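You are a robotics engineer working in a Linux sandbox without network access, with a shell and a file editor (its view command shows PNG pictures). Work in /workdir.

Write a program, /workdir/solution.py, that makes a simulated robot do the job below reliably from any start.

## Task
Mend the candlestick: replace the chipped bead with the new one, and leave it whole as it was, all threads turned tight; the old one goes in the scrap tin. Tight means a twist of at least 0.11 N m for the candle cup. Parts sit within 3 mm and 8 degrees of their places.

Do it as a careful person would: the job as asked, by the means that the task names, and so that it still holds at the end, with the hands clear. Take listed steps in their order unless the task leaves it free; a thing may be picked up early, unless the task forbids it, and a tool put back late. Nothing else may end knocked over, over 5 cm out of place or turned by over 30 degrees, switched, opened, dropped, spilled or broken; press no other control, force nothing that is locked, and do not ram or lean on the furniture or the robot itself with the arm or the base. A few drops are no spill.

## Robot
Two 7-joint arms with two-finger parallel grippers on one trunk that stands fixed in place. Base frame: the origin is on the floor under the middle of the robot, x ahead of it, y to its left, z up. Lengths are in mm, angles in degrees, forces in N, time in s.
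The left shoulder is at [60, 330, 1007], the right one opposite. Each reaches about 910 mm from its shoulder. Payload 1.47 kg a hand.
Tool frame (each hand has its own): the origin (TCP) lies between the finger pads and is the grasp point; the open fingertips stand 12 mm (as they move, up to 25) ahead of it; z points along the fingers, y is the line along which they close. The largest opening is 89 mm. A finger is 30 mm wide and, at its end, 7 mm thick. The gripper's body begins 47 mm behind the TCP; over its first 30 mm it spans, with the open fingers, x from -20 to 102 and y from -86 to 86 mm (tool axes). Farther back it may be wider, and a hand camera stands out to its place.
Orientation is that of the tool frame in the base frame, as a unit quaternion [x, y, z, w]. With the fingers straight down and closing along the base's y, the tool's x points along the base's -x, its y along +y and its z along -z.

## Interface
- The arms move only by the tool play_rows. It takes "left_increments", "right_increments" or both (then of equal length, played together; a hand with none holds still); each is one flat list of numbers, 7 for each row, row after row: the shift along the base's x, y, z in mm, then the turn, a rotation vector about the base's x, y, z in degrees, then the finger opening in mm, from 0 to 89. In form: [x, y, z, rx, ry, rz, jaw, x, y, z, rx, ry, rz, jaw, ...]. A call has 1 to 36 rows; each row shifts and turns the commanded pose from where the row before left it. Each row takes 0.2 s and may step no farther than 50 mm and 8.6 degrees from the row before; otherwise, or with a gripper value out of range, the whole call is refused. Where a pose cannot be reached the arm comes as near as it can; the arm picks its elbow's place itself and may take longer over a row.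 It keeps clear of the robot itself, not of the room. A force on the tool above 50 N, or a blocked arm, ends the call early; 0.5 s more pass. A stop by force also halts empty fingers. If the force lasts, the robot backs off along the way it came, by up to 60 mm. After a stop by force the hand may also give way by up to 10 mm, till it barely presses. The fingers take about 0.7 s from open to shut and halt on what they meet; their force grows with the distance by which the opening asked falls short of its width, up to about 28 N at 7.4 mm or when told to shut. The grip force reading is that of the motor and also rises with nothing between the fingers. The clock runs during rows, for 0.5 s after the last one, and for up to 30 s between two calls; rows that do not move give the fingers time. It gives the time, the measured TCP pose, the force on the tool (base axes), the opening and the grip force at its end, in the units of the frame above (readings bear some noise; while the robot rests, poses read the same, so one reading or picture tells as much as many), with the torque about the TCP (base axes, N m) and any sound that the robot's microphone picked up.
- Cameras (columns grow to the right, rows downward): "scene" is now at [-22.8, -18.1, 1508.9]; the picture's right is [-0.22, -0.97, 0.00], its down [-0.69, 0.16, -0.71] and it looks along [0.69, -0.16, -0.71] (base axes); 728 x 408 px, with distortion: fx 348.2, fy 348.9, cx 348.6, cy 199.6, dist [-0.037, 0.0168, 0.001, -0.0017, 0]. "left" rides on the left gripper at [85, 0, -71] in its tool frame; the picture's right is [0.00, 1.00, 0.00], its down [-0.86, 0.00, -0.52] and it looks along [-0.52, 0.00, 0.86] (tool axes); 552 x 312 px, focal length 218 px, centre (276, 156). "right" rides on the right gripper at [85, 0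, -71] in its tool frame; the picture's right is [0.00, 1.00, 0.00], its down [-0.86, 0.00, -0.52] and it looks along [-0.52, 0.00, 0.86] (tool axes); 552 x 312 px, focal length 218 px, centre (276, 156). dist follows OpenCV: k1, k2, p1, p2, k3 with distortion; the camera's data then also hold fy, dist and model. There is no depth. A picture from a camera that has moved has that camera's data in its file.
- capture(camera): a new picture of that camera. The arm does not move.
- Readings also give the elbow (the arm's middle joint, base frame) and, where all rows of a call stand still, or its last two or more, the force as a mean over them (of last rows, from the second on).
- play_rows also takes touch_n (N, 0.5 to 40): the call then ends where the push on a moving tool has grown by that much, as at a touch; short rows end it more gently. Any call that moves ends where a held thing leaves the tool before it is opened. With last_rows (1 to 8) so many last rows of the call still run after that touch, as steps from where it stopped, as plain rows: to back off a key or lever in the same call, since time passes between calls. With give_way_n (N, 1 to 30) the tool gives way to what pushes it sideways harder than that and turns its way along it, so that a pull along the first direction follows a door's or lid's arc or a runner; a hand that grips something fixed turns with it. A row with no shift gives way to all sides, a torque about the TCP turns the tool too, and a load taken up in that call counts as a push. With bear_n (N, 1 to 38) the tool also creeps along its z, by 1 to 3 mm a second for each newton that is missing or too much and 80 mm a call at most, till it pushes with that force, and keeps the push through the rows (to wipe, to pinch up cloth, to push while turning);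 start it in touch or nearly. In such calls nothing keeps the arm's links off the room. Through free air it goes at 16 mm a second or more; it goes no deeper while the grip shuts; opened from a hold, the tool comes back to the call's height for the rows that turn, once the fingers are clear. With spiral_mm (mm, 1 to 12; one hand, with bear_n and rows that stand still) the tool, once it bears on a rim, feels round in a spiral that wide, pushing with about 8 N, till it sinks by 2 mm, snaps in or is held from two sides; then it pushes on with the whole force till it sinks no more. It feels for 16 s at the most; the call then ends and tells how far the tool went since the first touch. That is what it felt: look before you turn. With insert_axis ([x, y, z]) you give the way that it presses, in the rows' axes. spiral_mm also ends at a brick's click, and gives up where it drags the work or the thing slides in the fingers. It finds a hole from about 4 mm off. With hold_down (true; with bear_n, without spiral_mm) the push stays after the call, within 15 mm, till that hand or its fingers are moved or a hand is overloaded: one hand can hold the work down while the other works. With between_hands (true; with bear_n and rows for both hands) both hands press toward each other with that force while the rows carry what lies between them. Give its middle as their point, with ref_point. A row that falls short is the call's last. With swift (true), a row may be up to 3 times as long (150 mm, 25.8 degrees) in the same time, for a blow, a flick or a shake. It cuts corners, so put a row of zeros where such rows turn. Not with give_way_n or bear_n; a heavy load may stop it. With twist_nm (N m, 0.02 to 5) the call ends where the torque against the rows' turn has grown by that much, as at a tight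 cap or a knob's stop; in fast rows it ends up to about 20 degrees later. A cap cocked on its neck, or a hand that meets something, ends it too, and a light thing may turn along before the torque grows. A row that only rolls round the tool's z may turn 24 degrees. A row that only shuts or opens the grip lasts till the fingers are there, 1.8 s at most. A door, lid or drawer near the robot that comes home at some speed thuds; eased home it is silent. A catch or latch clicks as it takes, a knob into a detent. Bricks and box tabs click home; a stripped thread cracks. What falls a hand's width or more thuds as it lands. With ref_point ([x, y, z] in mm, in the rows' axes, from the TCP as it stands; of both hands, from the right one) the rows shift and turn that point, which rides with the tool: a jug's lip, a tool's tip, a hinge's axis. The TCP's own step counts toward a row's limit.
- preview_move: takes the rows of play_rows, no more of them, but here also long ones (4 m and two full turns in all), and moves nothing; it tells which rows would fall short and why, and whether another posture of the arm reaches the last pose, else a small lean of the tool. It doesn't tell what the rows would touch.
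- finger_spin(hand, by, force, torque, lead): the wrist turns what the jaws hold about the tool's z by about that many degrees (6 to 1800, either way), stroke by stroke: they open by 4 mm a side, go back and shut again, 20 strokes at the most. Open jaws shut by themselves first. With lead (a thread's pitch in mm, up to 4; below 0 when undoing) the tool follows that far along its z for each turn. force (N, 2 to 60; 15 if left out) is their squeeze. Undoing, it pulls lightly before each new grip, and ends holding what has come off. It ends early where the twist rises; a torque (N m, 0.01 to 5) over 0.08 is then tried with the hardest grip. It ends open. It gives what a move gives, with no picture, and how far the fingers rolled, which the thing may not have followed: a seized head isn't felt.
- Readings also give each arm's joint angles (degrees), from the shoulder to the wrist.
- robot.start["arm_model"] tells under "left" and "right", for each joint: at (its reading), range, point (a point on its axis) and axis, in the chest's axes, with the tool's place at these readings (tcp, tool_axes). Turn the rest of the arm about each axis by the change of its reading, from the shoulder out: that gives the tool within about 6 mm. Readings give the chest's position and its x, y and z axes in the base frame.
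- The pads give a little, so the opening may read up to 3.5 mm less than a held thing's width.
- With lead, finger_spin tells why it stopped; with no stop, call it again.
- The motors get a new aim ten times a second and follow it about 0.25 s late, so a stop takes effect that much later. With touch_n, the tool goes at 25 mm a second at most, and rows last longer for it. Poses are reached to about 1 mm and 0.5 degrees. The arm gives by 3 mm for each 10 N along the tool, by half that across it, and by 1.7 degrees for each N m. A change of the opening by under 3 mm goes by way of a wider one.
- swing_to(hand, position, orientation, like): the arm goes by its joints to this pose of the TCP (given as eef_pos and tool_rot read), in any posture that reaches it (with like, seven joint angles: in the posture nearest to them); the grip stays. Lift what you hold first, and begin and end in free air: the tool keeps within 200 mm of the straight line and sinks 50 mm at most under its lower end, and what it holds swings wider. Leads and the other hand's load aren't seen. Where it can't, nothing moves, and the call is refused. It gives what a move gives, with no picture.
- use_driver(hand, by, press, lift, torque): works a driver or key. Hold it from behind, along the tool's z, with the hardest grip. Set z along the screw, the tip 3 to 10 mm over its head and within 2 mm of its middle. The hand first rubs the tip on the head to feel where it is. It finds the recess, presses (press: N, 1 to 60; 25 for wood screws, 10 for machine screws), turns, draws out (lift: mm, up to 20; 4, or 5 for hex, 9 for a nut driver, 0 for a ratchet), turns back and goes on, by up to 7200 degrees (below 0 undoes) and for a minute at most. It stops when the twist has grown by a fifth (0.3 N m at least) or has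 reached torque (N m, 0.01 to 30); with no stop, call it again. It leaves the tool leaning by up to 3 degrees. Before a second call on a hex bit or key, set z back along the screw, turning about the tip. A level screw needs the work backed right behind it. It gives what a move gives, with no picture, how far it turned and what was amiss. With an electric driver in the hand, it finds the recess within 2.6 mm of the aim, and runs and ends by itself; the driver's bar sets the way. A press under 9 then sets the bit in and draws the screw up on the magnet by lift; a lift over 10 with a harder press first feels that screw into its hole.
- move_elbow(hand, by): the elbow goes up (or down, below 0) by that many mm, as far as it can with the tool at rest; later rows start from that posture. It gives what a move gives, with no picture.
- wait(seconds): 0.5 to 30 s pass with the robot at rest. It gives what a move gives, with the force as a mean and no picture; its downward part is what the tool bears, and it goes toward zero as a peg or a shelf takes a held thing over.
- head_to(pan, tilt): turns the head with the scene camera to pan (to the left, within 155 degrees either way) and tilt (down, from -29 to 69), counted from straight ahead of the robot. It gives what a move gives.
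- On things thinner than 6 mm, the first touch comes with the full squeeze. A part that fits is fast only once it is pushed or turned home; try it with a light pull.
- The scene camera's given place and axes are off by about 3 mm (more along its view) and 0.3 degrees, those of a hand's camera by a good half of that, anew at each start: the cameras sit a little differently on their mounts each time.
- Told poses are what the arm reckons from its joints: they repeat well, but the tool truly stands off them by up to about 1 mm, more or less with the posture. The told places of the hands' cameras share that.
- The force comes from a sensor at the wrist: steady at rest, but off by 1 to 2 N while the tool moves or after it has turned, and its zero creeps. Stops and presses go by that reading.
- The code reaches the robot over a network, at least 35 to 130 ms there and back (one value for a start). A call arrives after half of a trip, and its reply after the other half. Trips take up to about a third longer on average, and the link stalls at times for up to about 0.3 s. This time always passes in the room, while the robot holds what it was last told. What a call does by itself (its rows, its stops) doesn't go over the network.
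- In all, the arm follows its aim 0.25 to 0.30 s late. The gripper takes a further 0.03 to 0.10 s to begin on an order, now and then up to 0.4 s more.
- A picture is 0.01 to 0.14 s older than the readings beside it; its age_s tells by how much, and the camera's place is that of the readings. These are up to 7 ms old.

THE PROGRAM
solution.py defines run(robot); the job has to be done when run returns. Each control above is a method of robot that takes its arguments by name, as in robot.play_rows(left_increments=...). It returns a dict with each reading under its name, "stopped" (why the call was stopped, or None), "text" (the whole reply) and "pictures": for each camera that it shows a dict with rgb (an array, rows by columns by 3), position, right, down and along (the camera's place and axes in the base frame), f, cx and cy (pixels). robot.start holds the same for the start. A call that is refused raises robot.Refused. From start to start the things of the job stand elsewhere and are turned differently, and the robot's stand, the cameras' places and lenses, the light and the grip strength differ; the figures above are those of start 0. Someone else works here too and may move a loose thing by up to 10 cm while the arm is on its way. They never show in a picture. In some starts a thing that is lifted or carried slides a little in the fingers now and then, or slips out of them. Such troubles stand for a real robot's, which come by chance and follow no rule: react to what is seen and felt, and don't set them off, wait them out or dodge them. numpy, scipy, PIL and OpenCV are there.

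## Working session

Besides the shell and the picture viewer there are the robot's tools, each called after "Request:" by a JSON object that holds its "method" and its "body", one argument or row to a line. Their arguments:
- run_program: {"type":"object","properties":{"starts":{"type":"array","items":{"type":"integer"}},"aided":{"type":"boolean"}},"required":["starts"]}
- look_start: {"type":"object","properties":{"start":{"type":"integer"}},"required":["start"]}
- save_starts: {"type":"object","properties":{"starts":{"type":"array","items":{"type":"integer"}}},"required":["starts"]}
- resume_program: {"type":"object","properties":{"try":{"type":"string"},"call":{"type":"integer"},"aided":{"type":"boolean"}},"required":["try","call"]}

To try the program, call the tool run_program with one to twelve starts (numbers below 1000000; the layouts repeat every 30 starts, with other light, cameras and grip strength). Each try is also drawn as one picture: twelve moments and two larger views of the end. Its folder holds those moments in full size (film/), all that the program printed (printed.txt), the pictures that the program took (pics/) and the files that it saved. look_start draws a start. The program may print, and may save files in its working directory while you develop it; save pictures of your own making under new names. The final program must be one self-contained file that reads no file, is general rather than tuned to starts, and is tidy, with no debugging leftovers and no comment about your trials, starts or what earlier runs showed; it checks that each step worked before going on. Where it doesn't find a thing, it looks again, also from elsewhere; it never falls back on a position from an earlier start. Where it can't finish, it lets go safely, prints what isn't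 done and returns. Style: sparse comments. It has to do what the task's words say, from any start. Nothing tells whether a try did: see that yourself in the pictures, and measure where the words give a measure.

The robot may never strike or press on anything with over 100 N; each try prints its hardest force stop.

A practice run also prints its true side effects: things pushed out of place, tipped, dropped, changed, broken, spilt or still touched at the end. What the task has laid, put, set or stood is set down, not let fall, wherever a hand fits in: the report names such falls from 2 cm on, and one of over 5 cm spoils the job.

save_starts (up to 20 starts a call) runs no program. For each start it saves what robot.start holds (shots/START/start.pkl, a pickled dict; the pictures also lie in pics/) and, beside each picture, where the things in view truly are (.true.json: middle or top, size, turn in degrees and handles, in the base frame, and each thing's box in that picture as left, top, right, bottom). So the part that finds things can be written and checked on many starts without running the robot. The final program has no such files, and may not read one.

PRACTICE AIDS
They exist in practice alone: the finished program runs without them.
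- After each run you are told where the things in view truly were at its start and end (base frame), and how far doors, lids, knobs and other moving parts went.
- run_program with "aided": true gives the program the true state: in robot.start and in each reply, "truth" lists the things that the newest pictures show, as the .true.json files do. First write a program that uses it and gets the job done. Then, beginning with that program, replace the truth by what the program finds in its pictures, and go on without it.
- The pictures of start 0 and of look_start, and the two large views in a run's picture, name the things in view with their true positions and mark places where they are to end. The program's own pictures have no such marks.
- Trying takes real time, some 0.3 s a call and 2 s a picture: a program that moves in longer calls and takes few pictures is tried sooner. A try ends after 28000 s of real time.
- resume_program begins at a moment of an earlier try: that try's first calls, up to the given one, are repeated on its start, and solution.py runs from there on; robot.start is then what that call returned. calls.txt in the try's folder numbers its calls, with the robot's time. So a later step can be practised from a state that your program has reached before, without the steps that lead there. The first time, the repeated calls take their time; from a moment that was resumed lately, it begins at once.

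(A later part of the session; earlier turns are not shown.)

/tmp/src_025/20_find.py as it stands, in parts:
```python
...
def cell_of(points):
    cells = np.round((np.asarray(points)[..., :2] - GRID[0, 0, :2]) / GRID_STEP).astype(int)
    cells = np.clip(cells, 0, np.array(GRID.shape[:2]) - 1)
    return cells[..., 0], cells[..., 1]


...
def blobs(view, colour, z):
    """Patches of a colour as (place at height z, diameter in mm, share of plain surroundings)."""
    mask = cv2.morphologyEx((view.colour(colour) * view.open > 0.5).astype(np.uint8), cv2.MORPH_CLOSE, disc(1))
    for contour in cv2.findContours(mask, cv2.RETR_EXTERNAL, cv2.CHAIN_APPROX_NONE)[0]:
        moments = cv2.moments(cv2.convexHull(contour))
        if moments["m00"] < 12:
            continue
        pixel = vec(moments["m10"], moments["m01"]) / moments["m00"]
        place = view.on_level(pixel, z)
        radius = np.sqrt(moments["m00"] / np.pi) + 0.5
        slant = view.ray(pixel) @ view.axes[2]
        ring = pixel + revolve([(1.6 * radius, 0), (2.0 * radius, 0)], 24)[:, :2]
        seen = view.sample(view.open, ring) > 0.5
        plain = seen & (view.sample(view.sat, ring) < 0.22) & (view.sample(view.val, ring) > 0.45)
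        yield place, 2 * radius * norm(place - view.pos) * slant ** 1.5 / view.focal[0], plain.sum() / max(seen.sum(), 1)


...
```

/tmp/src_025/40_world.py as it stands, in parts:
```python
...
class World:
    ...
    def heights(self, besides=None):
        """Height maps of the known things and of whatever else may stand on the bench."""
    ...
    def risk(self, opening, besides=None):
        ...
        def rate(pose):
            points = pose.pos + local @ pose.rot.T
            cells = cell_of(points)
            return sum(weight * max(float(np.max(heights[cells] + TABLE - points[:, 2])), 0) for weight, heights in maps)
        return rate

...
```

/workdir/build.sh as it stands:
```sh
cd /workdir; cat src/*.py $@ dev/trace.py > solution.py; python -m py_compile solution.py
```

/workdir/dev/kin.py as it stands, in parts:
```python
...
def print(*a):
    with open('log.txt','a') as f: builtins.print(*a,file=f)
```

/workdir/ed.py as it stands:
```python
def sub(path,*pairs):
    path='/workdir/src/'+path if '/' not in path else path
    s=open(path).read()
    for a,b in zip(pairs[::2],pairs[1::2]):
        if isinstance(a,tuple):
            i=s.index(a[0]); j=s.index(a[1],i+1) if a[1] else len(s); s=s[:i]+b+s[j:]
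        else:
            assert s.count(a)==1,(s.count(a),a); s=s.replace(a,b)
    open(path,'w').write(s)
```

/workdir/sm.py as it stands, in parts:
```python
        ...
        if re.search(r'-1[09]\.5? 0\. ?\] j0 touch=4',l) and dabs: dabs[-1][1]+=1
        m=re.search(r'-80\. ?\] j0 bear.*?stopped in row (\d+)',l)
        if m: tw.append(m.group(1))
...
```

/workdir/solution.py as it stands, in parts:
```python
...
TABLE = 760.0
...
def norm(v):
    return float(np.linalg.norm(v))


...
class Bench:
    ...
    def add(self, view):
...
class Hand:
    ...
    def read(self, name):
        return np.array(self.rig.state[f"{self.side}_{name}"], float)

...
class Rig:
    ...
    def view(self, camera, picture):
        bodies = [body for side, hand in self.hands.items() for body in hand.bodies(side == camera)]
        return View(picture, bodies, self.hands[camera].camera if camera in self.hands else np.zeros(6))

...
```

```bash
cd /workdir && python3 sm.py 026 | grep -v "out of reach" | cut -c1-250; for s in 81 79; do echo == $s; n=$(grep -n "> start_cup" runs/026_start$s/log.txt | tail -1 | cut -d: -f1); sed -n "$n,\$p" runs/026_start$s/log.txt | grep "twist\|bear" | sed 's/play_ //; s/stopped in //' | cut -c1-330; done
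```

```text
026_start70 dabs b1 d1 c0 c0 c5 | twist rows x,13,3 | rim 972.8
026_start79 dabs b0 b0 b1 d1 c1 | twist rows x,12,4 | rim 974.5
      #96 JUMP(626 39 970 -123 0) <dish 684 84 774 8 166>
      #236 JUMP(539 139 788 -38 109) <dish 558 153 767 -12 180>
      #285  0 0] j0 by=200 -> [526.0 128.8 986.6] [29.9 -59.7 0.1] F[0.2 1.1 -0.8] T-0.12 w54.0 <dish 544 139 977 119 89>
026_start81 dabs b3 d1 c0 c1 | twist rows x,13,4 | rim 973.0
      #77 JUMP(609 234 972 -97 1) <dish 698 212 767 -32 0>
026_start82 dabs b1 d1 c2 | twist rows x,12,3 | rim 972.3
      #61 JUMP(544 -47 974 162 0) <cup 644 -129 774 -126 90>
      #98 JUMP(543 -46 977 -83 1) <old 612 -173 775 -168 180>
      #98 JUMP(539 -230 774 -101 0) <tin 534 -256 774 -95 0>
      #158 JUMP(675 -12 767 -143 0) <dish 697 59 767 -144 0>
== 81
215 384.9 l n20 d[ 0.8 -0. 0. -300. ] j0 bear_=5 twist=0.15 -> [607.5 235.0 949.1] [-159.5 -0.2 -0. ] F[-4.5 -0.8 5.5] T0.02 w26.7 <cup 608 235 934 -125 0>
221 397.4 l n17 d[ 0. 0. -0.8 -300. ] j0 twist=0.21 -> [607.1 234.6 947.3] [-160.2 -0.4 0.1] F[-2.1 -2.3 0.6] T0.0 w26.7 <cup 608 235 933 -66 0>
225 407.0 l n17 d[ 0. 0. -0.8 -300. ] j0 twist=0.21 -> [607.9 235.0 947.2] [-159.7 -0.2 -0. ] F[-2.7 -0.3 -0.2] T0.01 w26.7 <dish 608 236 907 -26 0> <cup 608 235 932 -5 0>
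229 417.1 l n17 d[ 0. 0. -0.8 -300. ] j0 twist=0.21 -> [608.3 235.4 946.9] [-160. -0.2 0.1] F[-2.4 -1.0 -1.6] T-0.02 w26.7 <new 608 236 885 74 0> <dish 608 236 908 -27 0> <cup 608 235 932 55 0>
233 428.1 l n17 d[ 0. 0. -0.8 -300. ] j0 twist=0.21 -> [608.3 235.2 947.1] [-159.9 -0.1 0.1] F[-2.1 -1.4 -1.6] T-0.02 w26.7 <dish 608 236 908 -27 0> <cup 608 235 931 115 0>
237 439.2 l n17 d[ 0. 0. -0.8 -300. ] j0 twist=0.21 -> [608.5 235.9 946.8] [-160.2 -0. 0.2] F[0.4 -0.2 -2.1] T-0.02 w26.7 <foot 608 235 839 -98 0> <cup 608 235 930 175 0>
241 450.0 l n17 d[ 0. 0. -0.8 -300. ] j0 twist=0.21 -> [608.6 235.8 946.7] [-159.6 -0. 0.1] F[-1.7 0.9 0.0] T0.02 w26.7 <foot 608 236 839 -98 0> <cup 608 236 929 -125 0>
245 460.4 l n27 d[ 0. 0. 0. -80.] j0 bear_=8 give_=1 twist=0.21 -> [608.4 235.2 947.8] [-49.3 -0.3 0.2] F[-1.2 0.1 8.5] T0.05 w26.7 <new 608 236 885 73 0> <dish 608 236 907 -28 0> <cup 608 236 929 155 0>
251 472.8 l n27 d[ 0. 0. 0. -80.] j0 bear_=8 give_=1 twist=0.21 -> [608.8 235.4 947.2] [-5.5 -0.2 0.1] F[0.8 -0.7 0.5] T-0.12 w26.5 !row 13 (left hand): the torque grew by the amount asked; the commanded pose is now the measured one <cup 608 236 929 127 0>
255 477.5 l n27 d[ 0. 0. 0. -80.] j0 bear_=8 give_=1 twist=0.21 -> [609.1 236.1 948.0] [22.1 -0.5 -0.3] F[0.8 0.4 0.3] T-0.16 w25.9 !row 4 (left hand): the torque grew by the amount asked; the commanded pose is now the measured one <cup 608 236 929 127 0>
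== 79
338 584.1 l n20 d[ -0.8 0.4 0. -300. ] j0 bear_=5 twist=0.15 -> [625.3 40.4 951.2] [-176.8 0.2 0. ] F[4.5 -2.6 3.5] T0.01 w25.9 <foot 626 40 840 -123 0> <new 625 40 885 82 0> <cup 626 40 934 109 0>
344 596.4 l n17 d[ 0. 0. -0.8 -300. ] j0 twist=0.21 -> [625.6 40.0 946.4] [-177.5 0.2 -0.2] F[4.0 -1.2 -0.1] T0.02 w25.9 <new 626 40 885 81 0> <cup 626 40 933 168 0>
348 606.5 l n17 d[ 0. 0. -0.8 -300. ] j0 twist=0.21 -> [625.1 39.6 947.8] [-176.9 0.4 -0.3] F[4.0 -0.4 0.2] T0.0 w25.9 <cup 626 40 932 -132 0>
352 615.8 l n17 d[ 0. 0. -0.8 -300. ] j0 twist=0.21 -> [621.9 39.3 947.0] [-177.6 -0.1 -0.1] F[-2.9 -2.1 -0.2] T0.01 w25.9 <foot 623 39 840 -128 0> <new 623 39 885 77 0> <dish 624 39 908 159 0> <cup 624 39 932 -73 0>
356 625.3 l n17 d[ 0. 0. -0.8 -300. ] j0 twist=0.21 -> [623.3 39.4 947.5] [-177.4 0.2 -0.2] F[-2.0 -2.7 0.2] T0.01 w25.9 <foot 623 39 839 -129 0> <new 622 39 885 76 0> <cup 623 39 931 -12 0>
360 634.8 l n17 d[ 0. 0. -0.8 -300. ] j0 twist=0.21 -> [623.2 39.5 946.5] [-177.4 0.1 -0.2] F[-1.7 -2.4 -0.1] T0.0 w25.9 <foot 623 40 839 -129 0> <dish 623 40 907 158 0> <cup 623 40 930 48 0>
364 644.1 l n17 d[ 0. 0. -0.8 -300. ] j0 twist=0.21 -> [624.2 39.5 946.9] [-177. 0.1 -0.2] F[-0.4 1.4 0.0] T-0.01 w25.9 <cup 623 40 929 108 0>
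368 654.5 l n27 d[ 0. 0. 0. -80.] j0 bear_=8 give_=1 twist=0.21 -> [623.8 37.6 947.0] [-67.2 -0.1 0.2] F[-0.8 -0.8 7.8] T0.07 w26.6 <new 623 39 885 75 0> <dish 623 40 907 157 0> <cup 623 40 929 30 0>
374 665.5 l n27 d[ 0. 0. 0. -80.] j0 bear_=8 give_=1 twist=0.21 -> [624.7 39.0 947.9] [-18.9 -0.7 -0.2] F[-0.6 1.2 0.6] T-0.1 w26.3 !row 12 (left hand): the torque grew by the amount asked; the commanded pose is now the measured one <dish 623 40 907 157 0> <cup 623 40 929 -1 0>
378 670.5 l n27 d[ 0. 0. 0. -80.] j0 bear_=8 give_=1 twist=0.21 -> [624.9 39.4 948.0] [3.2 -0.8 -0.1] F[-0.6 1.6 0.5] T-0.09 w25.9 !row 4 (left hand): the torque grew by the amount asked; the commanded pose is now the measured one <cup 623 40 929 -10 0>
```

```bash
cd /workdir && cat src/*.py > solution.py && python3 -m py_compile solution.py && awk 'length>120{print FILENAME": "FNR": "length}' solution.py; python3 - <<'E'
import ast,re,collections
s=open('/workdir/solution.py').read(); t=ast.parse(s)
names=set()
for n in ast.walk(t):
    if isinstance(n,(ast.FunctionDef,ast.ClassDef)): names.add(n.name)
    if isinstance(n,ast.Attribute) and isinstance(n.ctx,ast.Store): names.add(n.attr)
    if isinstance(n,ast.Name) and isinstance(n.ctx,ast.Store): names.add(n.id)
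    if isinstance(n,ast.arg): names.add(n.arg)
c=collections.Counter(re.findall(r'\w+',s))
print([n for n in names if c[n]<2])
for f in ast.walk(t):
    if isinstance(f,ast.FunctionDef):
        st={n.id for n in ast.walk(f) if isinstance(n,ast.Name) and isinstance(n.ctx,ast.Store)}|{a.arg for a in f.args.args}
        ld={n.id for n in ast.walk(f) if isinstance(n,ast.Name) and isinstance(n.ctx,ast.Load)}
        if st-ld-{'_','self'}: print(f.name,st-ld-{'_','self'})
print(re.findall(r'\n\n\n\n+',s), [l for l in s.split('\n') if '#' in l])
print(re.findall(r'[^\n]\n{1,2}(?:def|class) \w+',s))
E
grep -n "open(\|truth\|pickle" solution.py; wc solution.py
```

```text
solution.py: 327: 121
solution.py: 870: 121
['run']
['\n\n\n\n\n'] ["# Turned parts as convex pieces: (colour, [(radius, height over the part's origin), ...]).", '    # Moving about', '    # Finding things', '    # Handling loose parts', '    # Work at the rod']
[')\nclass Trouble']
 1480  8075 68510 solution.py
```

```bash
cd /workdir && cat > _e.py <<'E'
from ed import sub
import glob
sub('20_find.py',
"""        yield place, 2 * radius * norm(place - view.pos) * slant ** 1.5 / view.focal[0], plain.sum() / max(seen.sum(), 1)
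""",
"""        size = 2 * radius * norm(place - view.pos) * slant ** 1.5 / view.focal[0]
        yield place, size, plain.sum() / max(seen.sum(), 1)
""")
sub('40_world.py',
"""            cells = cell_of(points)
            return sum(weight * max(float(np.max(heights[cells] + TABLE - points[:, 2])), 0) for weight, heights in maps)
""",
"""            cells, levels = cell_of(points), points[:, 2] - TABLE
            return sum(weight * max(float(np.max(heights[cells] - levels)), 0) for weight, heights in maps)
""")
fs=sorted(glob.glob('src/*.py'))
for f in fs:
    s=open(f).read().strip('\n')
    open(f,'w').write(s+('\n' if f==fs[-1] else '\n\n\n'))
E
python3 _e.py && cat src/*.py > solution.py && python3 -m py_compile solution.py && awk 'length>120{print FILENAME": "FNR": "length}' solution.py; python3 - <<'E'
import re
s=open('/workdir/solution.py').read()
print(re.findall(r'\n\n\n\n+',s), re.findall(r'[^\n]\n{1,2}(?:def|class) \w+',s))
E
cp solution.py /tmp/final_027.py
```

```text
[] []
```

Request:
{"method": "run_program", "body": {
  "starts": [112,113,114,115,116,117,118,119,120,121,122,123]
}}

```text
start 112: the program ran to its end; ended at 370 s after 198 calls; force stops 0; side effects: none; picture: runs/027_start112/film.png
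truly, at the start (base frame, mm): candlestick foot middle [544.0, -47.0, 839.0], turned -83.0 degrees; large blue bead middle [544.0, -47.0, 801.0], turned -83.0 degrees; large yellow bead middle [544.0, -47.0, 823.0], turned -83.0 degrees; large red bead middle [544.0, -47.0, 843.0], turned -83.0 degrees; large yellow bead middle [544.0, -47.0, 863.0], turned -83.0 degrees; new bead middle [641.0, 77.0, 775.0], turned 157.0 degrees; brass drip dish middle [544.0, -47.0, 907.0], turned -83.0 degrees; candle cup middle [544.0, -47.0, 929.0], turned -83.0 degrees; chipped bead middle [544.0, -47.0, 885.0], turned -83.0 degrees; stick scrap top [539.0, -230.0, 764.0], turned -101.0 degrees; scrap tin middle [539.0, -230.0, 774.0], turned -101.0 degrees; spare bead tray middle [529.0, 197.0, 766.0], turned -93.0 degrees; polished cabochon stone middle [725.0, -270.0, 765.0], turned -90.0 degrees
truly, at the end (base frame, mm): candlestick foot middle [543.0, -48.0, 839.0], turned -85.0 degrees; large blue bead middle [543.0, -48.0, 801.0], turned -85.0 degrees; large yellow bead middle [543.0, -48.0, 823.0], turned -85.0 degrees; large red bead middle [543.0, -48.0, 843.0], turned -86.0 degrees; large yellow bead middle [543.0, -48.0, 863.0], turned -86.0 degrees; new bead middle [543.0, -48.0, 885.0], turned 171.0 degrees; brass drip dish middle [543.0, -47.0, 907.0], turned -79.0 degrees; candle cup middle [543.0, -48.0, 929.0], turned 111.0 degrees; chipped bead middle [538.0, -231.0, 779.0], turned -125.0 degrees; stick scrap top [540.0, -230.0, 764.0], turned -101.0 degrees; candlestick leaflet middle [553.0, 486.0, 893.0], turned -91.0 degrees; scrap tin middle [540.0, -230.0, 774.0], turned -101.0 degrees; spare bead tray middle [529.0, 197.0, 766.0], turned -93.0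 degrees; round medallion blank middle [720.0, -355.0, 762.0], turned -90.0 degrees; polished cabochon stone middle [725.0, -270.0, 765.0], turned -90.0 degrees
truly, parts that move: tape measure rewind button slides from 0 (shut) to 1 (open) mm: -0 at the start, -0 to -0 on the way, -0 at the end

start 113: the program ran to its end; ended at 1817 s after 1171 calls; force stops 0; side effects: none; picture: runs/027_start113/film.png
truly, at the start (base frame, mm): candlestick foot middle [657.0, -14.0, 839.0], turned -105.0 degrees; large blue bead middle [657.0, -14.0, 801.0], turned -105.0 degrees; large yellow bead middle [657.0, -14.0, 823.0], turned -105.0 degrees; large red bead middle [657.0, -14.0, 843.0], turned -105.0 degrees; large yellow bead middle [657.0, -14.0, 863.0], turned -105.0 degrees; new bead middle [798.0, 136.0, 775.0], turned 134.0 degrees; brass drip dish middle [657.0, -14.0, 907.0], turned -105.0 degrees; candle cup middle [657.0, -14.0, 929.0], turned -105.0 degrees; chipped bead middle [657.0, -14.0, 885.0], turned -105.0 degrees; stick scrap top [620.0, -164.0, 764.0], turned -90.0 degrees; scrap tin middle [620.0, -164.0, 774.0], turned -90.0 degrees
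truly, at the end (base frame, mm): candlestick foot middle [656.0, -15.0, 839.0], turned -103.0 degrees; large blue bead middle [656.0, -15.0, 801.0], turned -104.0 degrees; large yellow bead middle [656.0, -15.0, 823.0], turned -104.0 degrees; large red bead middle [656.0, -15.0, 843.0], turned -104.0 degrees; large yellow bead middle [656.0, -15.0, 863.0], turned -105.0 degrees; new bead middle [655.0, -15.0, 885.0], turned -41.0 degrees; brass drip dish middle [656.0, -15.0, 907.0], turned -75.0 degrees; candle cup middle [656.0, -15.0, 929.0], turned 80.0 degrees; chipped bead middle [620.0, -167.0, 779.0], turned -132.0 degrees; stick scrap top [620.0, -164.0, 764.0], turned -90.0 degrees; candlestick leaflet middle [673.0, 518.0, 893.0], turned -90.0 degrees; scrap tin middle [620.0, -164.0, 774.0], turned -90.0 degrees; spare bead tray middle [650.0, 203.0, 766.0], turned -71.0 degrees
truly, parts that move: packing drawer slides from 0 (shut) to 320 (open) mm: 0 at the start, 0 to 0 on the way, 0 at the end; tape measure rewind button slides from 0 (shut) to 1 (open) mm: -0 at the start, -0 to -0 on the way, -0 at the end
Setback: the new bead slipped out of the fingers.
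Setback: the new bead slipped out of the fingers.
Setback: the new bead slipped out of the fingers.
Setback: the new bead slipped out of the fingers.
Setback: the new bead slipped out of the fingers.
Setback: the new bead slipped out of the fingers.
Setback: the new bead slipped out of the fingers.
Setback: the new bead slipped out of the fingers.

start 114: the program ran to its end; ended at 378 s after 203 calls; force stops 0; side effects: none; picture: runs/027_start114/film.png
truly, at the start (base frame, mm): candlestick foot middle [586.0, 13.0, 839.0], turned -125.0 degrees; large blue bead middle [586.0, 13.0, 801.0], turned -125.0 degrees; large yellow bead middle [586.0, 13.0, 823.0], turned -125.0 degrees; large red bead middle [586.0, 13.0, 843.0], turned -125.0 degrees; large yellow bead middle [586.0, 13.0, 863.0], turned -125.0 degrees; new bead middle [580.0, -105.0, 775.0], turned 75.0 degrees; brass drip dish middle [586.0, 13.0, 907.0], turned -125.0 degrees; candle cup middle [586.0, 13.0, 929.0], turned -125.0 degrees; chipped bead middle [586.0, 13.0, 885.0], turned -125.0 degrees; stick scrap top [539.0, -209.0, 764.0], turned -81.0 degrees; scrap tin middle [539.0, -209.0, 774.0], turned -81.0 degrees; spare bead tray middle [538.0, 180.0, 766.0], turned -96.0 degrees
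truly, at the end (base frame, mm): candlestick foot middle [587.0, 14.0, 839.0], turned -125.0 degrees; large blue bead middle [587.0, 14.0, 801.0], turned -125.0 degrees; large yellow bead middle [587.0, 14.0, 823.0], turned -126.0 degrees; large red bead middle [587.0, 14.0, 843.0], turned -126.0 degrees; large yellow bead middle [587.0, 14.0, 863.0], turned -126.0 degrees; new bead middle [587.0, 14.0, 885.0], turned 117.0 degrees; brass drip dish middle [587.0, 14.0, 907.0], turned -50.0 degrees; candle cup middle [587.0, 14.0, 929.0], turned 50.0 degrees; chipped bead middle [545.0, -214.0, 779.0], turned -81.0 degrees; stick scrap top [539.0, -209.0, 764.0], turned -81.0 degrees; candlestick leaflet middle [560.0, 494.0, 893.0], turned -87.0 degrees; spare bead tray middle [538.0, 180.0, 766.0], turned -96.0 degrees; long beading needle middle [751.0, 214.0, 826.0], turned -153.0 degrees; long beading needle middle [752.0, 214.0, 826.0], turned -153.0 degrees; long beading needle middle [752.0, 213.0, 827.0], turned -152.0 degrees; long beading needle middle [755.0, 212.0, 827.0], turned -153.0 degrees
truly, parts that move: tape measure rewind button slides from 0 (shut) to 1 (open) mm: -0 at the start, -0 to -0 on the way, -0 at the end; packing drawer slides from 0 (shut) to 320 (open) mm: 0 at the start, 0 to 0 on the way, 0 at the end

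start 115: the program ran to its end; ended at 438 s after 236 calls; force stops 0; side effects: none; picture: runs/027_start115/film.png
truly, at the start (base frame, mm): candlestick foot middle [649.0, 54.0, 839.0], turned -63.0 degrees; large blue bead middle [649.0, 54.0, 801.0], turned -63.0 degrees; large yellow bead middle [649.0, 54.0, 823.0], turned -63.0 degrees; large red bead middle [649.0, 54.0, 843.0], turned -63.0 degrees; large yellow bead middle [649.0, 54.0, 863.0], turned -63.0 degrees; new bead middle [778.0, 161.0, 775.0], turned -44.0 degrees; brass drip dish middle [649.0, 54.0, 907.0], turned -63.0 degrees; candle cup middle [649.0, 54.0, 929.0], turned -63.0 degrees; chipped bead middle [649.0, 54.0, 885.0], turned -63.0 degrees; stick scrap top [627.0, -127.0, 764.0], turned -89.0 degrees; scrap tin middle [627.0, -127.0, 774.0], turned -89.0 degrees
truly, at the end (base frame, mm): candlestick foot middle [649.0, 56.0, 839.0], turned -64.0 degrees; large blue bead middle [649.0, 56.0, 801.0], turned -64.0 degrees; large yellow bead middle [649.0, 56.0, 823.0], turned -64.0 degrees; large red bead middle [649.0, 56.0, 843.0], turned -65.0 degrees; large yellow bead middle [649.0, 56.0, 863.0], turned -65.0 degrees; new bead middle [650.0, 56.0, 885.0], turned -41.0 degrees; brass drip dish middle [650.0, 56.0, 907.0], turned -71.0 degrees; candle cup middle [649.0, 56.0, 929.0], turned 63.0 degrees; chipped bead middle [629.0, -130.0, 779.0], turned -37.0 degrees; stick scrap top [627.0, -127.0, 764.0], turned -89.0 degrees; spare bead tray middle [621.0, 294.0, 766.0], turned -91.0 degrees; candlestick leaflet middle [656.0, 602.0, 893.0], turned -93.0 degrees
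truly, parts that move: tape measure rewind button slides from 0 (shut) to 1 (open) mm: -0 at the start, -0 to -0 on the way, -0 at the end; packing drawer slides from 0 (shut) to 320 (open) mm: 0 at the start, 0 to 0 on the way, 0 at the end
Setback: the drip dish slipped out of the fingers.

start 116: the program ran to its end; ended at 388 s after 203 calls; force stops 0; side effects: none; picture: runs/027_start116/film.png
truly, at the start (base frame, mm): candlestick foot middle [616.0, 44.0, 839.0], turned -100.0 degrees; large blue bead middle [616.0, 44.0, 801.0], turned -100.0 degrees; large yellow bead middle [616.0, 44.0, 823.0], turned -100.0 degrees; large red bead middle [616.0, 44.0, 843.0], turned -100.0 degrees; large yellow bead middle [616.0, 44.0, 863.0], turned -100.0 degrees; new bead middle [741.0, 95.0, 775.0], turned 68.0 degrees; brass drip dish middle [616.0, 44.0, 907.0], turned -100.0 degrees; candle cup middle [616.0, 44.0, 929.0], turned -100.0 degrees; chipped bead middle [616.0, 44.0, 885.0], turned -100.0 degrees; stick scrap top [785.0, -29.0, 764.0], turned 147.0 degrees
truly, at the end (base frame, mm): candlestick foot middle [617.0, 42.0, 839.0], turned -101.0 degrees; large blue bead middle [617.0, 42.0, 801.0], turned -101.0 degrees; large yellow bead middle [617.0, 42.0, 823.0], turned -101.0 degrees; large red bead middle [617.0, 42.0, 843.0], turned -102.0 degrees; large yellow bead middle [617.0, 42.0, 863.0], turned -102.0 degrees; new bead middle [617.0, 41.0, 885.0], turned 67.0 degrees; brass drip dish middle [617.0, 41.0, 907.0], turned -103.0 degrees; candle cup middle [617.0, 42.0, 929.0], turned 84.0 degrees; chipped bead middle [793.0, -41.0, 779.0], turned -104.0 degrees; stick scrap top [784.0, -30.0, 764.0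], turned 147.0 degrees; spare bead tray middle [639.0, 275.0, 766.0], turned -78.0 degrees; candlestick leaflet middle [663.0, 606.0, 893.0], turned -89.0 degrees
truly, parts that move: tape measure rewind button slides from 0 (shut) to 1 (open) mm: -0 at the start, -0 to -0 on the way, -0 at the end

start 117: the program ran to its end; ended at 372 s after 199 calls; force stops 0; side effects: none; picture: runs/027_start117/film.png
truly, at the start (base frame, mm): candlestick foot middle [603.0, -30.0, 839.0], turned -87.0 degrees; large blue bead middle [603.0, -30.0, 801.0], turned -87.0 degrees; large yellow bead middle [603.0, -30.0, 823.0], turned -87.0 degrees; large red bead middle [603.0, -30.0, 843.0], turned -87.0 degrees; large yellow bead middle [603.0, -30.0, 863.0], turned -87.0 degrees; new bead middle [694.0, 88.0, 775.0], turned 118.0 degrees; brass drip dish middle [603.0, -30.0, 907.0], turned -87.0 degrees; candle cup middle [603.0, -30.0, 929.0], turned -87.0 degrees; chipped bead middle [603.0, -30.0, 885.0], turned -87.0 degrees; stick scrap top [583.0, -211.0, 764.0], turned -104.0 degrees; spare bead tray middle [574.0, 152.0, 766.0], turned -115.0 degrees; scrap tin middle [583.0, -211.0, 774.0], turned -104.0 degrees
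truly, at the end (base frame, mm): candlestick foot middle [603.0, -30.0, 839.0], turned -88.0 degrees; large blue bead middle [603.0, -30.0, 801.0], turned -88.0 degrees; large yellow bead middle [603.0, -30.0, 823.0], turned -88.0 degrees; large red bead middle [603.0, -30.0, 843.0], turned -88.0 degrees; large yellow bead middle [603.0, -30.0, 863.0], turned -88.0 degrees; new bead middle [603.0, -30.0, 885.0], turned 145.0 degrees; brass drip dish middle [604.0, -30.0, 907.0], turned -79.0 degrees; candle cup middle [603.0, -30.0, 929.0], turned 116.0 degrees; chipped bead middle [588.0, -211.0, 779.0], turned -133.0 degrees; stick scrap top [583.0, -211.0, 764.0], turned -104.0 degrees; candlestick leaflet middle [627.0, 457.0, 893.0], turned -90.0 degrees; scrap tin middle [583.0, -211.0, 774.0], turned -104.0 degrees; spare bead tray middle [574.0, 152.0, 766.0], turned -115.0 degrees
truly, parts that move: tape measure rewind button slides from 0 (shut) to 1 (open) mm: -0 at the start, -0 to -0 on the way, -0 at the end

start 118: the program ran to its end; ended at 365 s after 200 calls; force stops 0; side effects: none; picture: runs/027_start118/film.png
truly, at the start (base frame, mm): candlestick foot middle [609.0, 197.0, 839.0], turned -122.0 degrees; large blue bead middle [609.0, 197.0, 801.0], turned -122.0 degrees; large yellow bead middle [609.0, 197.0, 823.0], turned -122.0 degrees; large red bead middle [609.0, 197.0, 843.0], turned -122.0 degrees; large yellow bead middle [609.0, 197.0, 863.0], turned -122.0 degrees; new bead middle [807.0, 108.0, 775.0], turned -119.0 degrees; brass drip dish middle [609.0, 197.0, 907.0], turned -122.0 degrees; candle cup middle [609.0, 197.0, 929.0], turned -122.0 degrees; chipped bead middle [609.0, 197.0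, 885.0], turned -122.0 degrees; stick scrap top [566.0, -33.0, 764.0], turned -113.0 degrees; scrap tin middle [566.0, -33.0, 774.0], turned -113.0 degrees; spare bead tray middle [565.0, 349.0, 766.0], turned -83.0 degrees
truly, at the end (base frame, mm): candlestick foot middle [609.0, 198.0, 839.0], turned -122.0 degrees; large blue bead middle [609.0, 198.0, 801.0], turned -122.0 degrees; large yellow bead middle [609.0, 198.0, 823.0], turned -122.0 degrees; large red bead middle [609.0, 198.0, 843.0], turned -122.0 degrees; large yellow bead middle [609.0, 198.0, 863.0], turned -122.0 degrees; new bead middle [609.0, 199.0, 885.0], turned -119.0 degrees; brass drip dish middle [610.0, 199.0, 907.0], turned -121.0 degrees; candle cup middle [609.0, 198.0, 929.0], turned 35.0 degrees; chipped bead middle [568.0, -34.0, 779.0], turned -132.0 degrees; stick scrap top [566.0, -33.0, 764.0], turned -113.0 degrees; spare bead tray middle [565.0, 349.0, 766.0], turned -83.0 degrees; long beading needle middle [801.0, 414.0, 826.0], turned -153.0 degrees; long beading needle middle [802.0, 413.0, 827.0], turned -152.0 degrees; long beading needle middle [802.0, 414.0, 826.0], turned -153.0 degrees; long beading needle middle [805.0, 412.0, 827.0], turned -153.0 degrees
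truly, parts that move: tape measure rewind button slides from 0 (shut) to 1 (open) mm: -0 at the start, -0 to -0 on the way, -0 at the end; packing drawer slides from 0 (shut) to 320 (open) mm: 0 at the start, 0 to 0 on the way, 0 at the end

start 119: the program ran to its end; ended at 390 s after 200 calls; force stops 0; side effects: none; picture: runs/027_start119/film.png
truly, at the start (base frame, mm): candlestick foot middle [673.0, -76.0, 839.0], turned -27.0 degrees; large blue bead middle [673.0, -76.0, 801.0], turned -27.0 degrees; large yellow bead middle [673.0, -76.0, 823.0], turned -27.0 degrees; large red bead middle [673.0, -76.0, 843.0], turned -27.0 degrees; large yellow bead middle [673.0, -76.0, 863.0], turned -27.0 degrees; new bead middle [452.0, 182.0, 775.0], turned 30.0 degrees; brass drip dish middle [673.0, -76.0, 907.0], turned -27.0 degrees; candle cup middle [673.0, -76.0, 929.0], turned -27.0 degrees; chipped bead middle [673.0, -76.0, 885.0], turned -27.0 degrees; stick scrap top [522.0, -230.0, 764.0], turned -114.0 degrees; scrap tin middle [522.0, -230.0, 774.0], turned -114.0 degrees; spare bead tray middle [546.0, 167.0, 766.0], turned -87.0 degrees; polished cabochon stone middle [725.0, -270.0, 765.0], turned -90.0 degrees
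truly, at the end (base frame, mm): candlestick foot middle [674.0, -76.0, 839.0], turned -25.0 degrees; large blue bead middle [674.0, -76.0, 801.0], turned -25.0 degrees; large yellow bead middle [674.0, -76.0, 823.0], turned -25.0 degrees; large red bead middle [674.0, -76.0, 843.0], turned -25.0 degrees; large yellow bead middle [674.0, -76.0, 863.0], turned -25.0 degrees; new bead middle [673.0, -76.0, 885.0], turned -126.0 degrees; brass drip dish middle [674.0, -76.0, 907.0], turned -40.0 degrees; candle cup middle [674.0, -76.0, 929.0], turned 165.0 degrees; chipped bead middle [525.0, -227.0, 779.0], turned -55.0 degrees; stick scrap top [522.0, -230.0, 764.0], turned -114.0 degrees; candlestick leaflet middle [565.0, 503.0, 893.0], turned -92.0 degrees; scrap tin middle [522.0, -230.0, 774.0], turned -114.0 degrees; round medallion blank middle [720.0, -355.0, 762.0], turned -90.0 degrees; polished cabochon stone middle [725.0, -270.0, 765.0], turned -90.0 degrees
truly, parts that move: tape measure rewind button slides from 0 (shut) to 1 (open) mm: -0 at the start, -0 to -0 on the way, -0 at the end; packing drawer slides from 0 (shut) to 320 (open) mm: 0 at the start, 0 to 0 on the way, 0 at the end

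start 120: the program ran to its end; ended at 478 s after 250 calls; force stops 0; side effects: none; picture: runs/027_start120/film.png
truly, at the start (base frame, mm): candlestick foot middle [691.0, -62.0, 839.0], turned -129.0 degrees; large blue bead middle [691.0, -62.0, 801.0], turned -129.0 degrees; large yellow bead middle [691.0, -62.0, 823.0], turned -129.0 degrees; large red bead middle [691.0, -62.0, 843.0], turned -129.0 degrees; large yellow bead middle [691.0, -62.0, 863.0], turned -129.0 degrees; new bead middle [701.0, 72.0, 775.0], turned 107.0 degrees; brass drip dish middle [691.0, -62.0, 907.0], turned -129.0 degrees; candle cup middle [691.0, -62.0, 929.0], turned -129.0 degrees; chipped bead middle [691.0, -62.0, 885.0], turned -129.0 degrees; stick scrap top [648.0, -217.0, 764.0], turned -88.0 degrees
truly, at the end (base frame, mm): candlestick foot middle [691.0, -63.0, 839.0], turned -129.0 degrees; large blue bead middle [691.0, -63.0, 801.0], turned -130.0 degrees; large yellow bead middle [691.0, -63.0, 823.0], turned -130.0 degrees; large red bead middle [691.0, -63.0, 843.0], turned -130.0 degrees; large yellow bead middle [691.0, -63.0, 863.0], turned -130.0 degrees; new bead middle [690.0, -63.0, 885.0], turned 164.0 degrees; brass drip dish middle [691.0, -62.0, 907.0], turned -136.0 degrees; candle cup middle [691.0, -63.0, 929.0], turned 165.0 degrees; chipped bead middle [646.0, -220.0, 779.0], turned -152.0 degrees; stick scrap top [648.0, -217.0, 764.0], turned -88.0 degrees; candlestick leaflet middle [664.0, 460.0, 893.0], turned -88.0 degrees; scrap tin middle [648.0, -217.0, 774.0], turned -88.0 degrees; spare bead tray middle [661.0, 174.0, 766.0], turned -90.0 degrees
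truly, parts that move: tape measure rewind button slides from 0 (shut) to 1 (open) mm: -0 at the start, -0 to -0 on the way, -0 at the end; packing drawer slides from 0 (shut) to 320 (open) mm: 0 at the start, 0 to 0 on the way, 0 at the end; kitchen scale tare button slides from 0 (shut) to 2 (open) mm: -0 at the start, -0 to -0 on the way, -0 at the end
Setback: the candle cup is not where it was.
Setback: the right hand did not get to its aim.

start 121: the program ran to its end; ended at 396 s after 205 calls; force stops 0; side effects: none; picture: runs/027_start121/film.png
truly, at the start (base frame, mm): candlestick foot middle [531.0, 173.0, 839.0], turned -134.0 degrees; large blue bead middle [531.0, 173.0, 801.0], turned -134.0 degrees; large yellow bead middle [531.0, 173.0, 823.0], turned -134.0 degrees; large red bead middle [531.0, 173.0, 843.0], turned -134.0 degrees; large yellow bead middle [531.0, 173.0, 863.0], turned -134.0 degrees; new bead middle [658.0, 182.0, 775.0], turned 34.0 degrees; brass drip dish middle [531.0, 173.0, 907.0], turned -134.0 degrees; candle cup middle [531.0, 173.0, 929.0], turned -134.0 degrees; chipped bead middle [531.0, 173.0, 885.0], turned -134.0 degrees; stick scrap top [604.0, 28.0, 764.0], turned -173.0 degrees; spare bead tray middle [512.0, 327.0, 766.0], turned -96.0 degrees; scrap tin middle [604.0, 28.0, 774.0], turned -173.0 degrees
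truly, at the end (base frame, mm): candlestick foot middle [532.0, 172.0, 839.0], turned -135.0 degrees; large blue bead middle [532.0, 172.0, 801.0], turned -136.0 degrees; large yellow bead middle [532.0, 172.0, 823.0], turned -136.0 degrees; large red bead middle [532.0, 172.0, 843.0], turned -136.0 degrees; large yellow bead middle [532.0, 172.0, 863.0], turned -136.0 degrees; new bead middle [532.0, 172.0, 885.0], turned 28.0 degrees; brass drip dish middle [532.0, 171.0, 907.0], turned -137.0 degrees; candle cup middle [532.0, 172.0, 929.0], turned 4.0 degrees; chipped bead middle [608.0, 27.0, 779.0], turned 161.0 degrees; stick scrap top [604.0, 28.0, 764.0], turned -173.0 degrees; spare bead tray middle [512.0, 327.0, 766.0], turned -96.0 degrees; long beading needle middle [751.0, 364.0, 826.0], turned -153.0 degrees; long beading needle middle [752.0, 363.0, 827.0], turned -152.0 degrees; long beading needle middle [752.0, 364.0, 826.0], turned -153.0 degrees; long beading needle middle [755.0, 362.0, 827.0], turned -153.0 degrees; candlestick leaflet middle [567.0, 633.0, 893.0], turned -93.0 degrees
truly, parts that move: tape measure rewind button slides from 0 (shut) to 1 (open) mm: -0 at the start, -0 to -0 on the way, -0 at the end

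start 122: the program ran to its end; ended at 378 s after 204 calls; force stops 0; side effects: none; picture: runs/027_start122/film.png
truly, at the start (base frame, mm): candlestick foot middle [657.0, 154.0, 839.0], turned -44.0 degrees; large blue bead middle [657.0, 154.0, 801.0], turned -44.0 degrees; large yellow bead middle [657.0, 154.0, 823.0], turned -44.0 degrees; large red bead middle [657.0, 154.0, 843.0], turned -44.0 degrees; large yellow bead middle [657.0, 154.0, 863.0], turned -44.0 degrees; new bead middle [656.0, 298.0, 775.0], turned -115.0 degrees; brass drip dish middle [657.0, 154.0, 907.0], turned -44.0 degrees; candle cup middle [657.0, 154.0, 929.0], turned -44.0 degrees; chipped bead middle [657.0, 154.0, 885.0], turned -44.0 degrees; stick scrap top [494.0, 197.0, 764.0], turned 84.0 degrees; scrap tin middle [494.0, 197.0, 774.0], turned 84.0 degrees; spare bead tray middle [482.0, 391.0, 766.0], turned -113.0 degrees
truly, at the end (base frame, mm): candlestick foot middle [656.0, 153.0, 839.0], turned -44.0 degrees; large blue bead middle [656.0, 153.0, 801.0], turned -45.0 degrees; large yellow bead middle [656.0, 153.0, 823.0], turned -45.0 degrees; large red bead middle [656.0, 153.0, 843.0], turned -45.0 degrees; large yellow bead middle [656.0, 153.0, 863.0], turned -45.0 degrees; new bead middle [655.0, 153.0, 885.0], turned -149.0 degrees; brass drip dish middle [656.0, 152.0, 907.0], turned -45.0 degrees; candle cup middle [656.0, 153.0, 929.0], turned 150.0 degrees; chipped bead middle [494.0, 192.0, 779.0], turned -34.0 degrees; stick scrap top [494.0, 197.0, 764.0], turned 84.0 degrees; spare bead tray middle [482.0, 391.0, 766.0], turned -113.0 degrees; scrap tin middle [494.0, 197.0, 774.0], turned 84.0 degrees; kitchen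 scale tare button middle [679.0, -375.0, 779.0], slid to -0.0 (shut 0.0, open 2.0); small flowered vase middle [699.0, 403.0, 789.0], turned -150.0 degrees; tape measure rewind button middle [752.0, 434.0, 802.0], slid to -0.0 (shut 0.0, open 1.0); small glue tube middle [706.0, 466.0, 771.0], turned -49.0 degrees
truly, parts that move: tape measure rewind button slides from 0 (shut) to 1 (open) mm: -0 at the start, -0 to -0 on the way, -0 at the end; kitchen scale tare button slides from 0 (shut) to 2 (open) mm: -0 at the start, -0 to -0 on the way, -0 at the end

start 123: the program ran to its end; ended at 408 s after 220 calls; force stops 0; side effects: none; picture: runs/027_start123/film.png
truly, at the start (base frame, mm): candlestick foot middle [638.0, 80.0, 839.0], turned -83.0 degrees; large blue bead middle [638.0, 80.0, 801.0], turned -83.0 degrees; large yellow bead middle [638.0, 80.0, 823.0], turned -83.0 degrees; large red bead middle [638.0, 80.0, 843.0], turned -83.0 degrees; large yellow bead middle [638.0, 80.0, 863.0], turned -83.0 degrees; new bead middle [632.0, 205.0, 775.0], turned 72.0 degrees; brass drip dish middle [638.0, 80.0, 907.0], turned -83.0 degrees; candle cup middle [638.0, 80.0, 929.0], turned -83.0 degrees; chipped bead middle [638.0, 80.0, 885.0], turned -83.0 degrees; stick scrap top [552.0, -68.0, 764.0], turned -96.0 degrees; spare bead tray middle [515.0, 317.0, 766.0], turned -80.0 degrees; scrap tin middle [552.0, -68.0, 774.0], turned -96.0 degrees
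truly, at the end (base frame, mm): candlestick foot middle [640.0, 80.0, 839.0], turned -85.0 degrees; large blue bead middle [640.0, 80.0, 801.0], turned -85.0 degrees; large yellow bead middle [640.0, 80.0, 823.0], turned -85.0 degrees; large red bead middle [640.0, 80.0, 843.0], turned -85.0 degrees; large yellow bead middle [640.0, 80.0, 863.0], turned -85.0 degrees; new bead middle [641.0, 80.0, 885.0], turned 132.0 degrees; brass drip dish middle [641.0, 80.0, 907.0], turned -102.0 degrees; candle cup middle [640.0, 80.0, 929.0], turned 101.0 degrees; chipped bead middle [551.0, -72.0, 779.0], turned -64.0 degrees; stick scrap top [552.0, -68.0, 764.0], turned -96.0 degrees; spare bead tray middle [515.0, 317.0, 766.0], turned -80.0 degrees; candlestick leaflet middle [561.0, 629.0, 893.0], turned -93.0 degrees; kitchen scale tare button middle [729.0, -425.0, 779.0], slid to -0.0 (shut 0.0, open 2.0); small flowered vase middle [749.0, 353.0, 789.0], turned -150.0 degrees
truly, parts that move: kitchen scale tare button slides from 0 (shut) to 2 (open) mm: -0 at the start, -0 to -0 on the way, -0 at the end; packing drawer slides from 0 (shut) to 320 (open) mm: 0 at the start, 0 to 0 on the way, 0 at the end; tape measure rewind button slides from 0 (shut) to 1 (open) mm: -0 at the start, -0 to -0 on the way, -0 at the end
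Setback: the new bead is not where it was.
```

View /workdir/runs/027_start113/film.png

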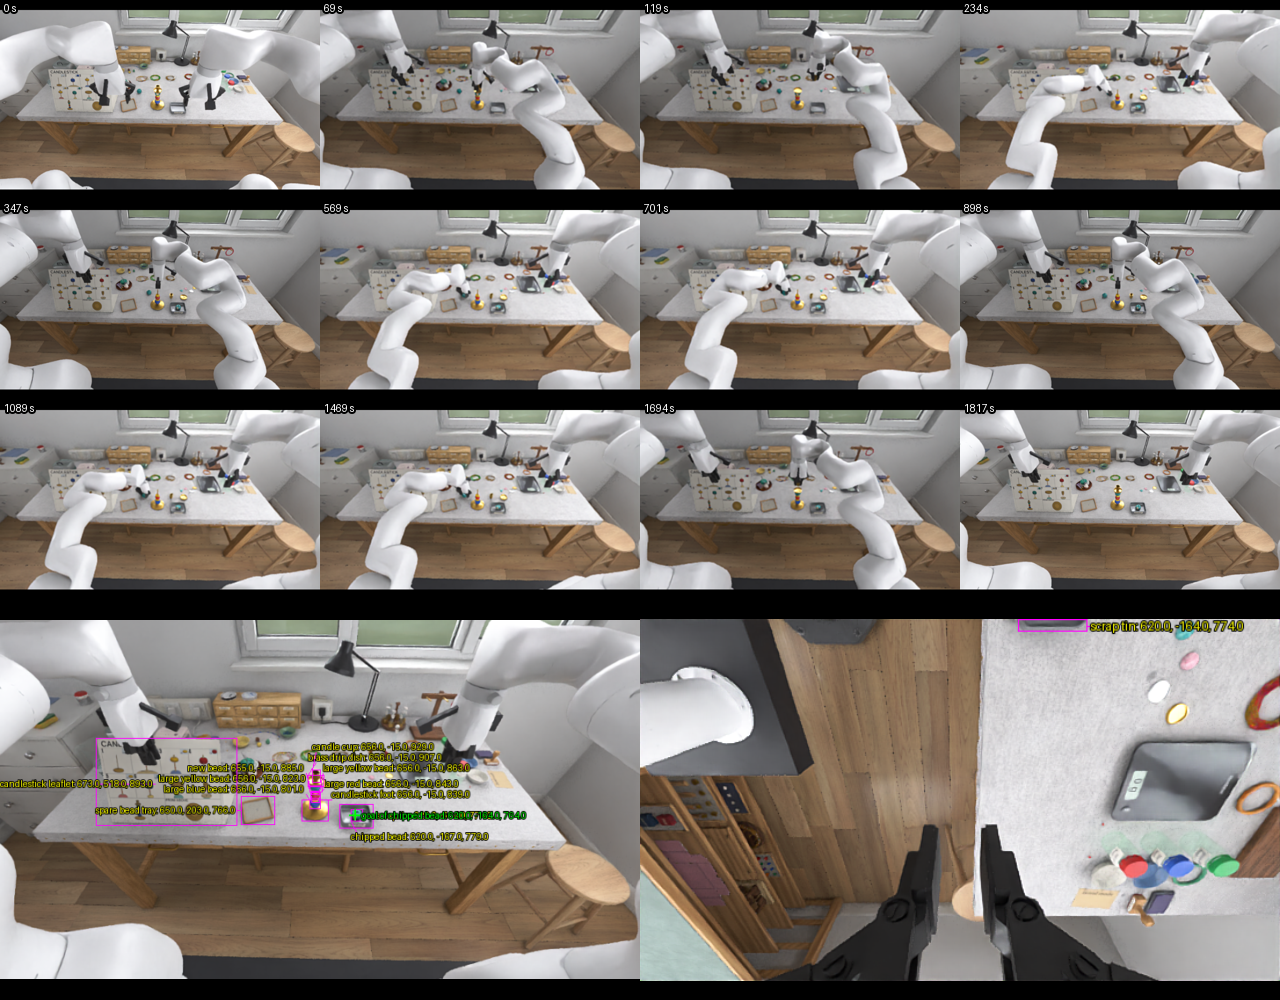

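```bash
cd /workdir && sed -n 100,112p runs/027_start113/calls.txt | cut -c1-250; ls runs/027_start113/pics | wc -l; ls runs/027_start113/pics | sed -n 40,50p; sh build.sh
```

```text
100 178.2 s capture
101 180.5 s play_rows
102 183.3 s play_rows
103 183.4 s capture
104 187.6 s play_rows
105 192.2 s play_rows
106 192.2 s capture
107 194.1 s play_rows
108 194.2 s capture
109 197.0 s play_rows
110 197.1 s capture
111 198.5 s play_rows
112 201.8 s play_rows
578
1030_left.png
1034_left.json
1034_left.png
1042_left.json
1042_left.png
1044_left.json
1044_left.png
1046_left.json
1046_left.png
1050_left.json
1050_left.png
```

Request:
{"method": "run_program", "body": {
  "starts": [113,120],
  "aided": true
}}

```text
start 113: the program ran to its end; ended at 1923 s after 1328 calls; force stops 0; side effects: none; picture: runs/028_start113/film.png
truly, at the start (base frame, mm): candlestick foot middle [657.0, -14.0, 839.0], turned -105.0 degrees; large blue bead middle [657.0, -14.0, 801.0], turned -105.0 degrees; large yellow bead middle [657.0, -14.0, 823.0], turned -105.0 degrees; large red bead middle [657.0, -14.0, 843.0], turned -105.0 degrees; large yellow bead middle [657.0, -14.0, 863.0], turned -105.0 degrees; new bead middle [798.0, 136.0, 775.0], turned 134.0 degrees; brass drip dish middle [657.0, -14.0, 907.0], turned -105.0 degrees; candle cup middle [657.0, -14.0, 929.0], turned -105.0 degrees; chipped bead middle [657.0, -14.0, 885.0], turned -105.0 degrees; stick scrap top [620.0, -164.0, 764.0], turned -90.0 degrees; scrap tin middle [620.0, -164.0, 774.0], turned -90.0 degrees
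truly, at the end (base frame, mm): candlestick foot middle [657.0, -14.0, 839.0], turned -104.0 degrees; large blue bead middle [657.0, -14.0, 801.0], turned -104.0 degrees; large yellow bead middle [657.0, -14.0, 823.0], turned -104.0 degrees; large red bead middle [657.0, -14.0, 843.0], turned -104.0 degrees; large yellow bead middle [657.0, -14.0, 863.0], turned -104.0 degrees; new bead middle [774.0, 53.0, 775.0], turned -123.0 degrees; brass drip dish middle [738.0, -225.0, 767.0], turned -162.0 degrees; candle cup middle [737.0, -124.0, 779.0], turned -29.0 degrees; chipped bead middle [623.0, -162.0, 779.0], turned -133.0 degrees; stick scrap top [620.0, -164.0, 764.0], turned -90.0 degrees; candlestick leaflet middle [673.0, 518.0, 893.0], turned -90.0 degrees; scrap tin middle [620.0, -164.0, 774.0], turned -90.0 degrees; spare bead tray middle [650.0, 203.0, 766.0], turned -71.0 degrees
truly, parts that move: packing drawer slides from 0 (shut) to 320 (open) mm: 0 at the start, 0 to 0 on the way, 0 at the end; tape measure rewind button slides from 0 (shut) to 1 (open) mm: -0 at the start, -0 to -0 on the way, -0 at the end
Setback: the new bead slipped out of the fingers.
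Setback: the new bead slipped out of the fingers.
Setback: the new bead slipped out of the fingers.
Setback: the new bead slipped out of the fingers.
Setback: the new bead slipped out of the fingers.
Setback: the new bead slipped out of the fingers.
Not done: the new bead is not on the rod; the drip dish is not on the rod; the candle cup is not on the rod; the candle cup is not screwed tight.

start 120: the program ran to its end; ended at 418 s after 209 calls; force stops 0; side effects: none; picture: runs/028_start120/film.png
truly, at the start (base frame, mm): candlestick foot middle [691.0, -62.0, 839.0], turned -129.0 degrees; large blue bead middle [691.0, -62.0, 801.0], turned -129.0 degrees; large yellow bead middle [691.0, -62.0, 823.0], turned -129.0 degrees; large red bead middle [691.0, -62.0, 843.0], turned -129.0 degrees; large yellow bead middle [691.0, -62.0, 863.0], turned -129.0 degrees; new bead middle [701.0, 72.0, 775.0], turned 107.0 degrees; brass drip dish middle [691.0, -62.0, 907.0], turned -129.0 degrees; candle cup middle [691.0, -62.0, 929.0], turned -129.0 degrees; chipped bead middle [691.0, -62.0, 885.0], turned -129.0 degrees; stick scrap top [648.0, -217.0, 764.0], turned -88.0 degrees
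truly, at the end (base frame, mm): candlestick foot middle [691.0, -63.0, 839.0], turned -129.0 degrees; large blue bead middle [691.0, -63.0, 801.0], turned -130.0 degrees; large yellow bead middle [691.0, -63.0, 823.0], turned -130.0 degrees; large red bead middle [691.0, -63.0, 843.0], turned -130.0 degrees; large yellow bead middle [691.0, -63.0, 863.0], turned -130.0 degrees; new bead middle [691.0, -63.0, 885.0], turned 158.0 degrees; brass drip dish middle [691.0, -63.0, 907.0], turned -136.0 degrees; candle cup middle [691.0, -63.0, 929.0], turned 40.0 degrees; chipped bead middle [649.0, -222.0, 779.0], turned -152.0 degrees; stick scrap top [648.0, -217.0, 764.0], turned -88.0 degrees; candlestick leaflet middle [664.0, 460.0, 893.0], turned -88.0 degrees; scrap tin middle [648.0, -217.0, 774.0], turned -88.0 degrees; spare bead tray middle [661.0, 174.0, 766.0], turned -90.0 degrees
truly, parts that move: tape measure rewind button slides from 0 (shut) to 1 (open) mm: -0 at the start, -0 to -0 on the way, -0 at the end; packing drawer slides from 0 (shut) to 320 (open) mm: 0 at the start, 0 to 0 on the way, 0 at the end
Setback: the drip dish slipped out of the fingers.
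```

```bash
cd /workdir && awk '/> take new bead/{f=1} f' runs/028_start113/log.txt | grep "choose_spot\|< choose_grasp\|< take" | head -24 | cut -c1-200
```

```text
< choose_grasp [right Pose([777.  129.8 789.3] 15 45)] cpu 0.2
< choose_grasp [left Pose([797.  134.2 788.1] 15 12)] cpu 0.2
> choose_spot left new bead 12.37 right 24
< choose_spot [66.68 Pose([772.5  50.7 788.1] 345 12)] cpu 0.8
< take False cpu 2.9
< choose_grasp [left Pose([772.7  54.4 789.6] 300 24)] cpu 0.1
> choose_spot left new bead 23.95 right 24
< choose_spot [38.03 Pose([772.6  54.2 789.6] 300 24)] cpu 0.5
< take RAISED Trouble('the new bead slipped out of the fingers')
< choose_grasp [right Pose([769.8  53.2 849.6] 30 24)] cpu 0.2
< choose_grasp [left Pose([771.6  59.9 849.6] 300 24)] cpu 0.1
< choose_grasp [left Pose([783.4  60.6 787.3] 315 24)] cpu 0.1
> choose_spot left new bead 23.86 right 24
< choose_spot [37.77 Pose([772.6  54.2 789.6] 300 24)] cpu 0.4
< take False cpu 1.5
< choose_grasp [left Pose([773.1  54.  789.6] 300 24)] cpu 0.2
> choose_spot left new bead 24.10 right 24
< choose_spot [38.12 Pose([772.6  54.2 789.6] 300 24)] cpu 0.3
< take False cpu 1.4
< choose_grasp [left Pose([772.9  54.6 789.6] 300 24)] cpu 0.1
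> choose_spot left new bead 24.12 right 24
< choose_spot [38.16 Pose([772.5  54.2 789.6] 300 24)] cpu 0.5
< take False cpu 1.5
< choose_grasp [left Pose([773.   53.8 789.6] 300 24)] cpu 0.1
```

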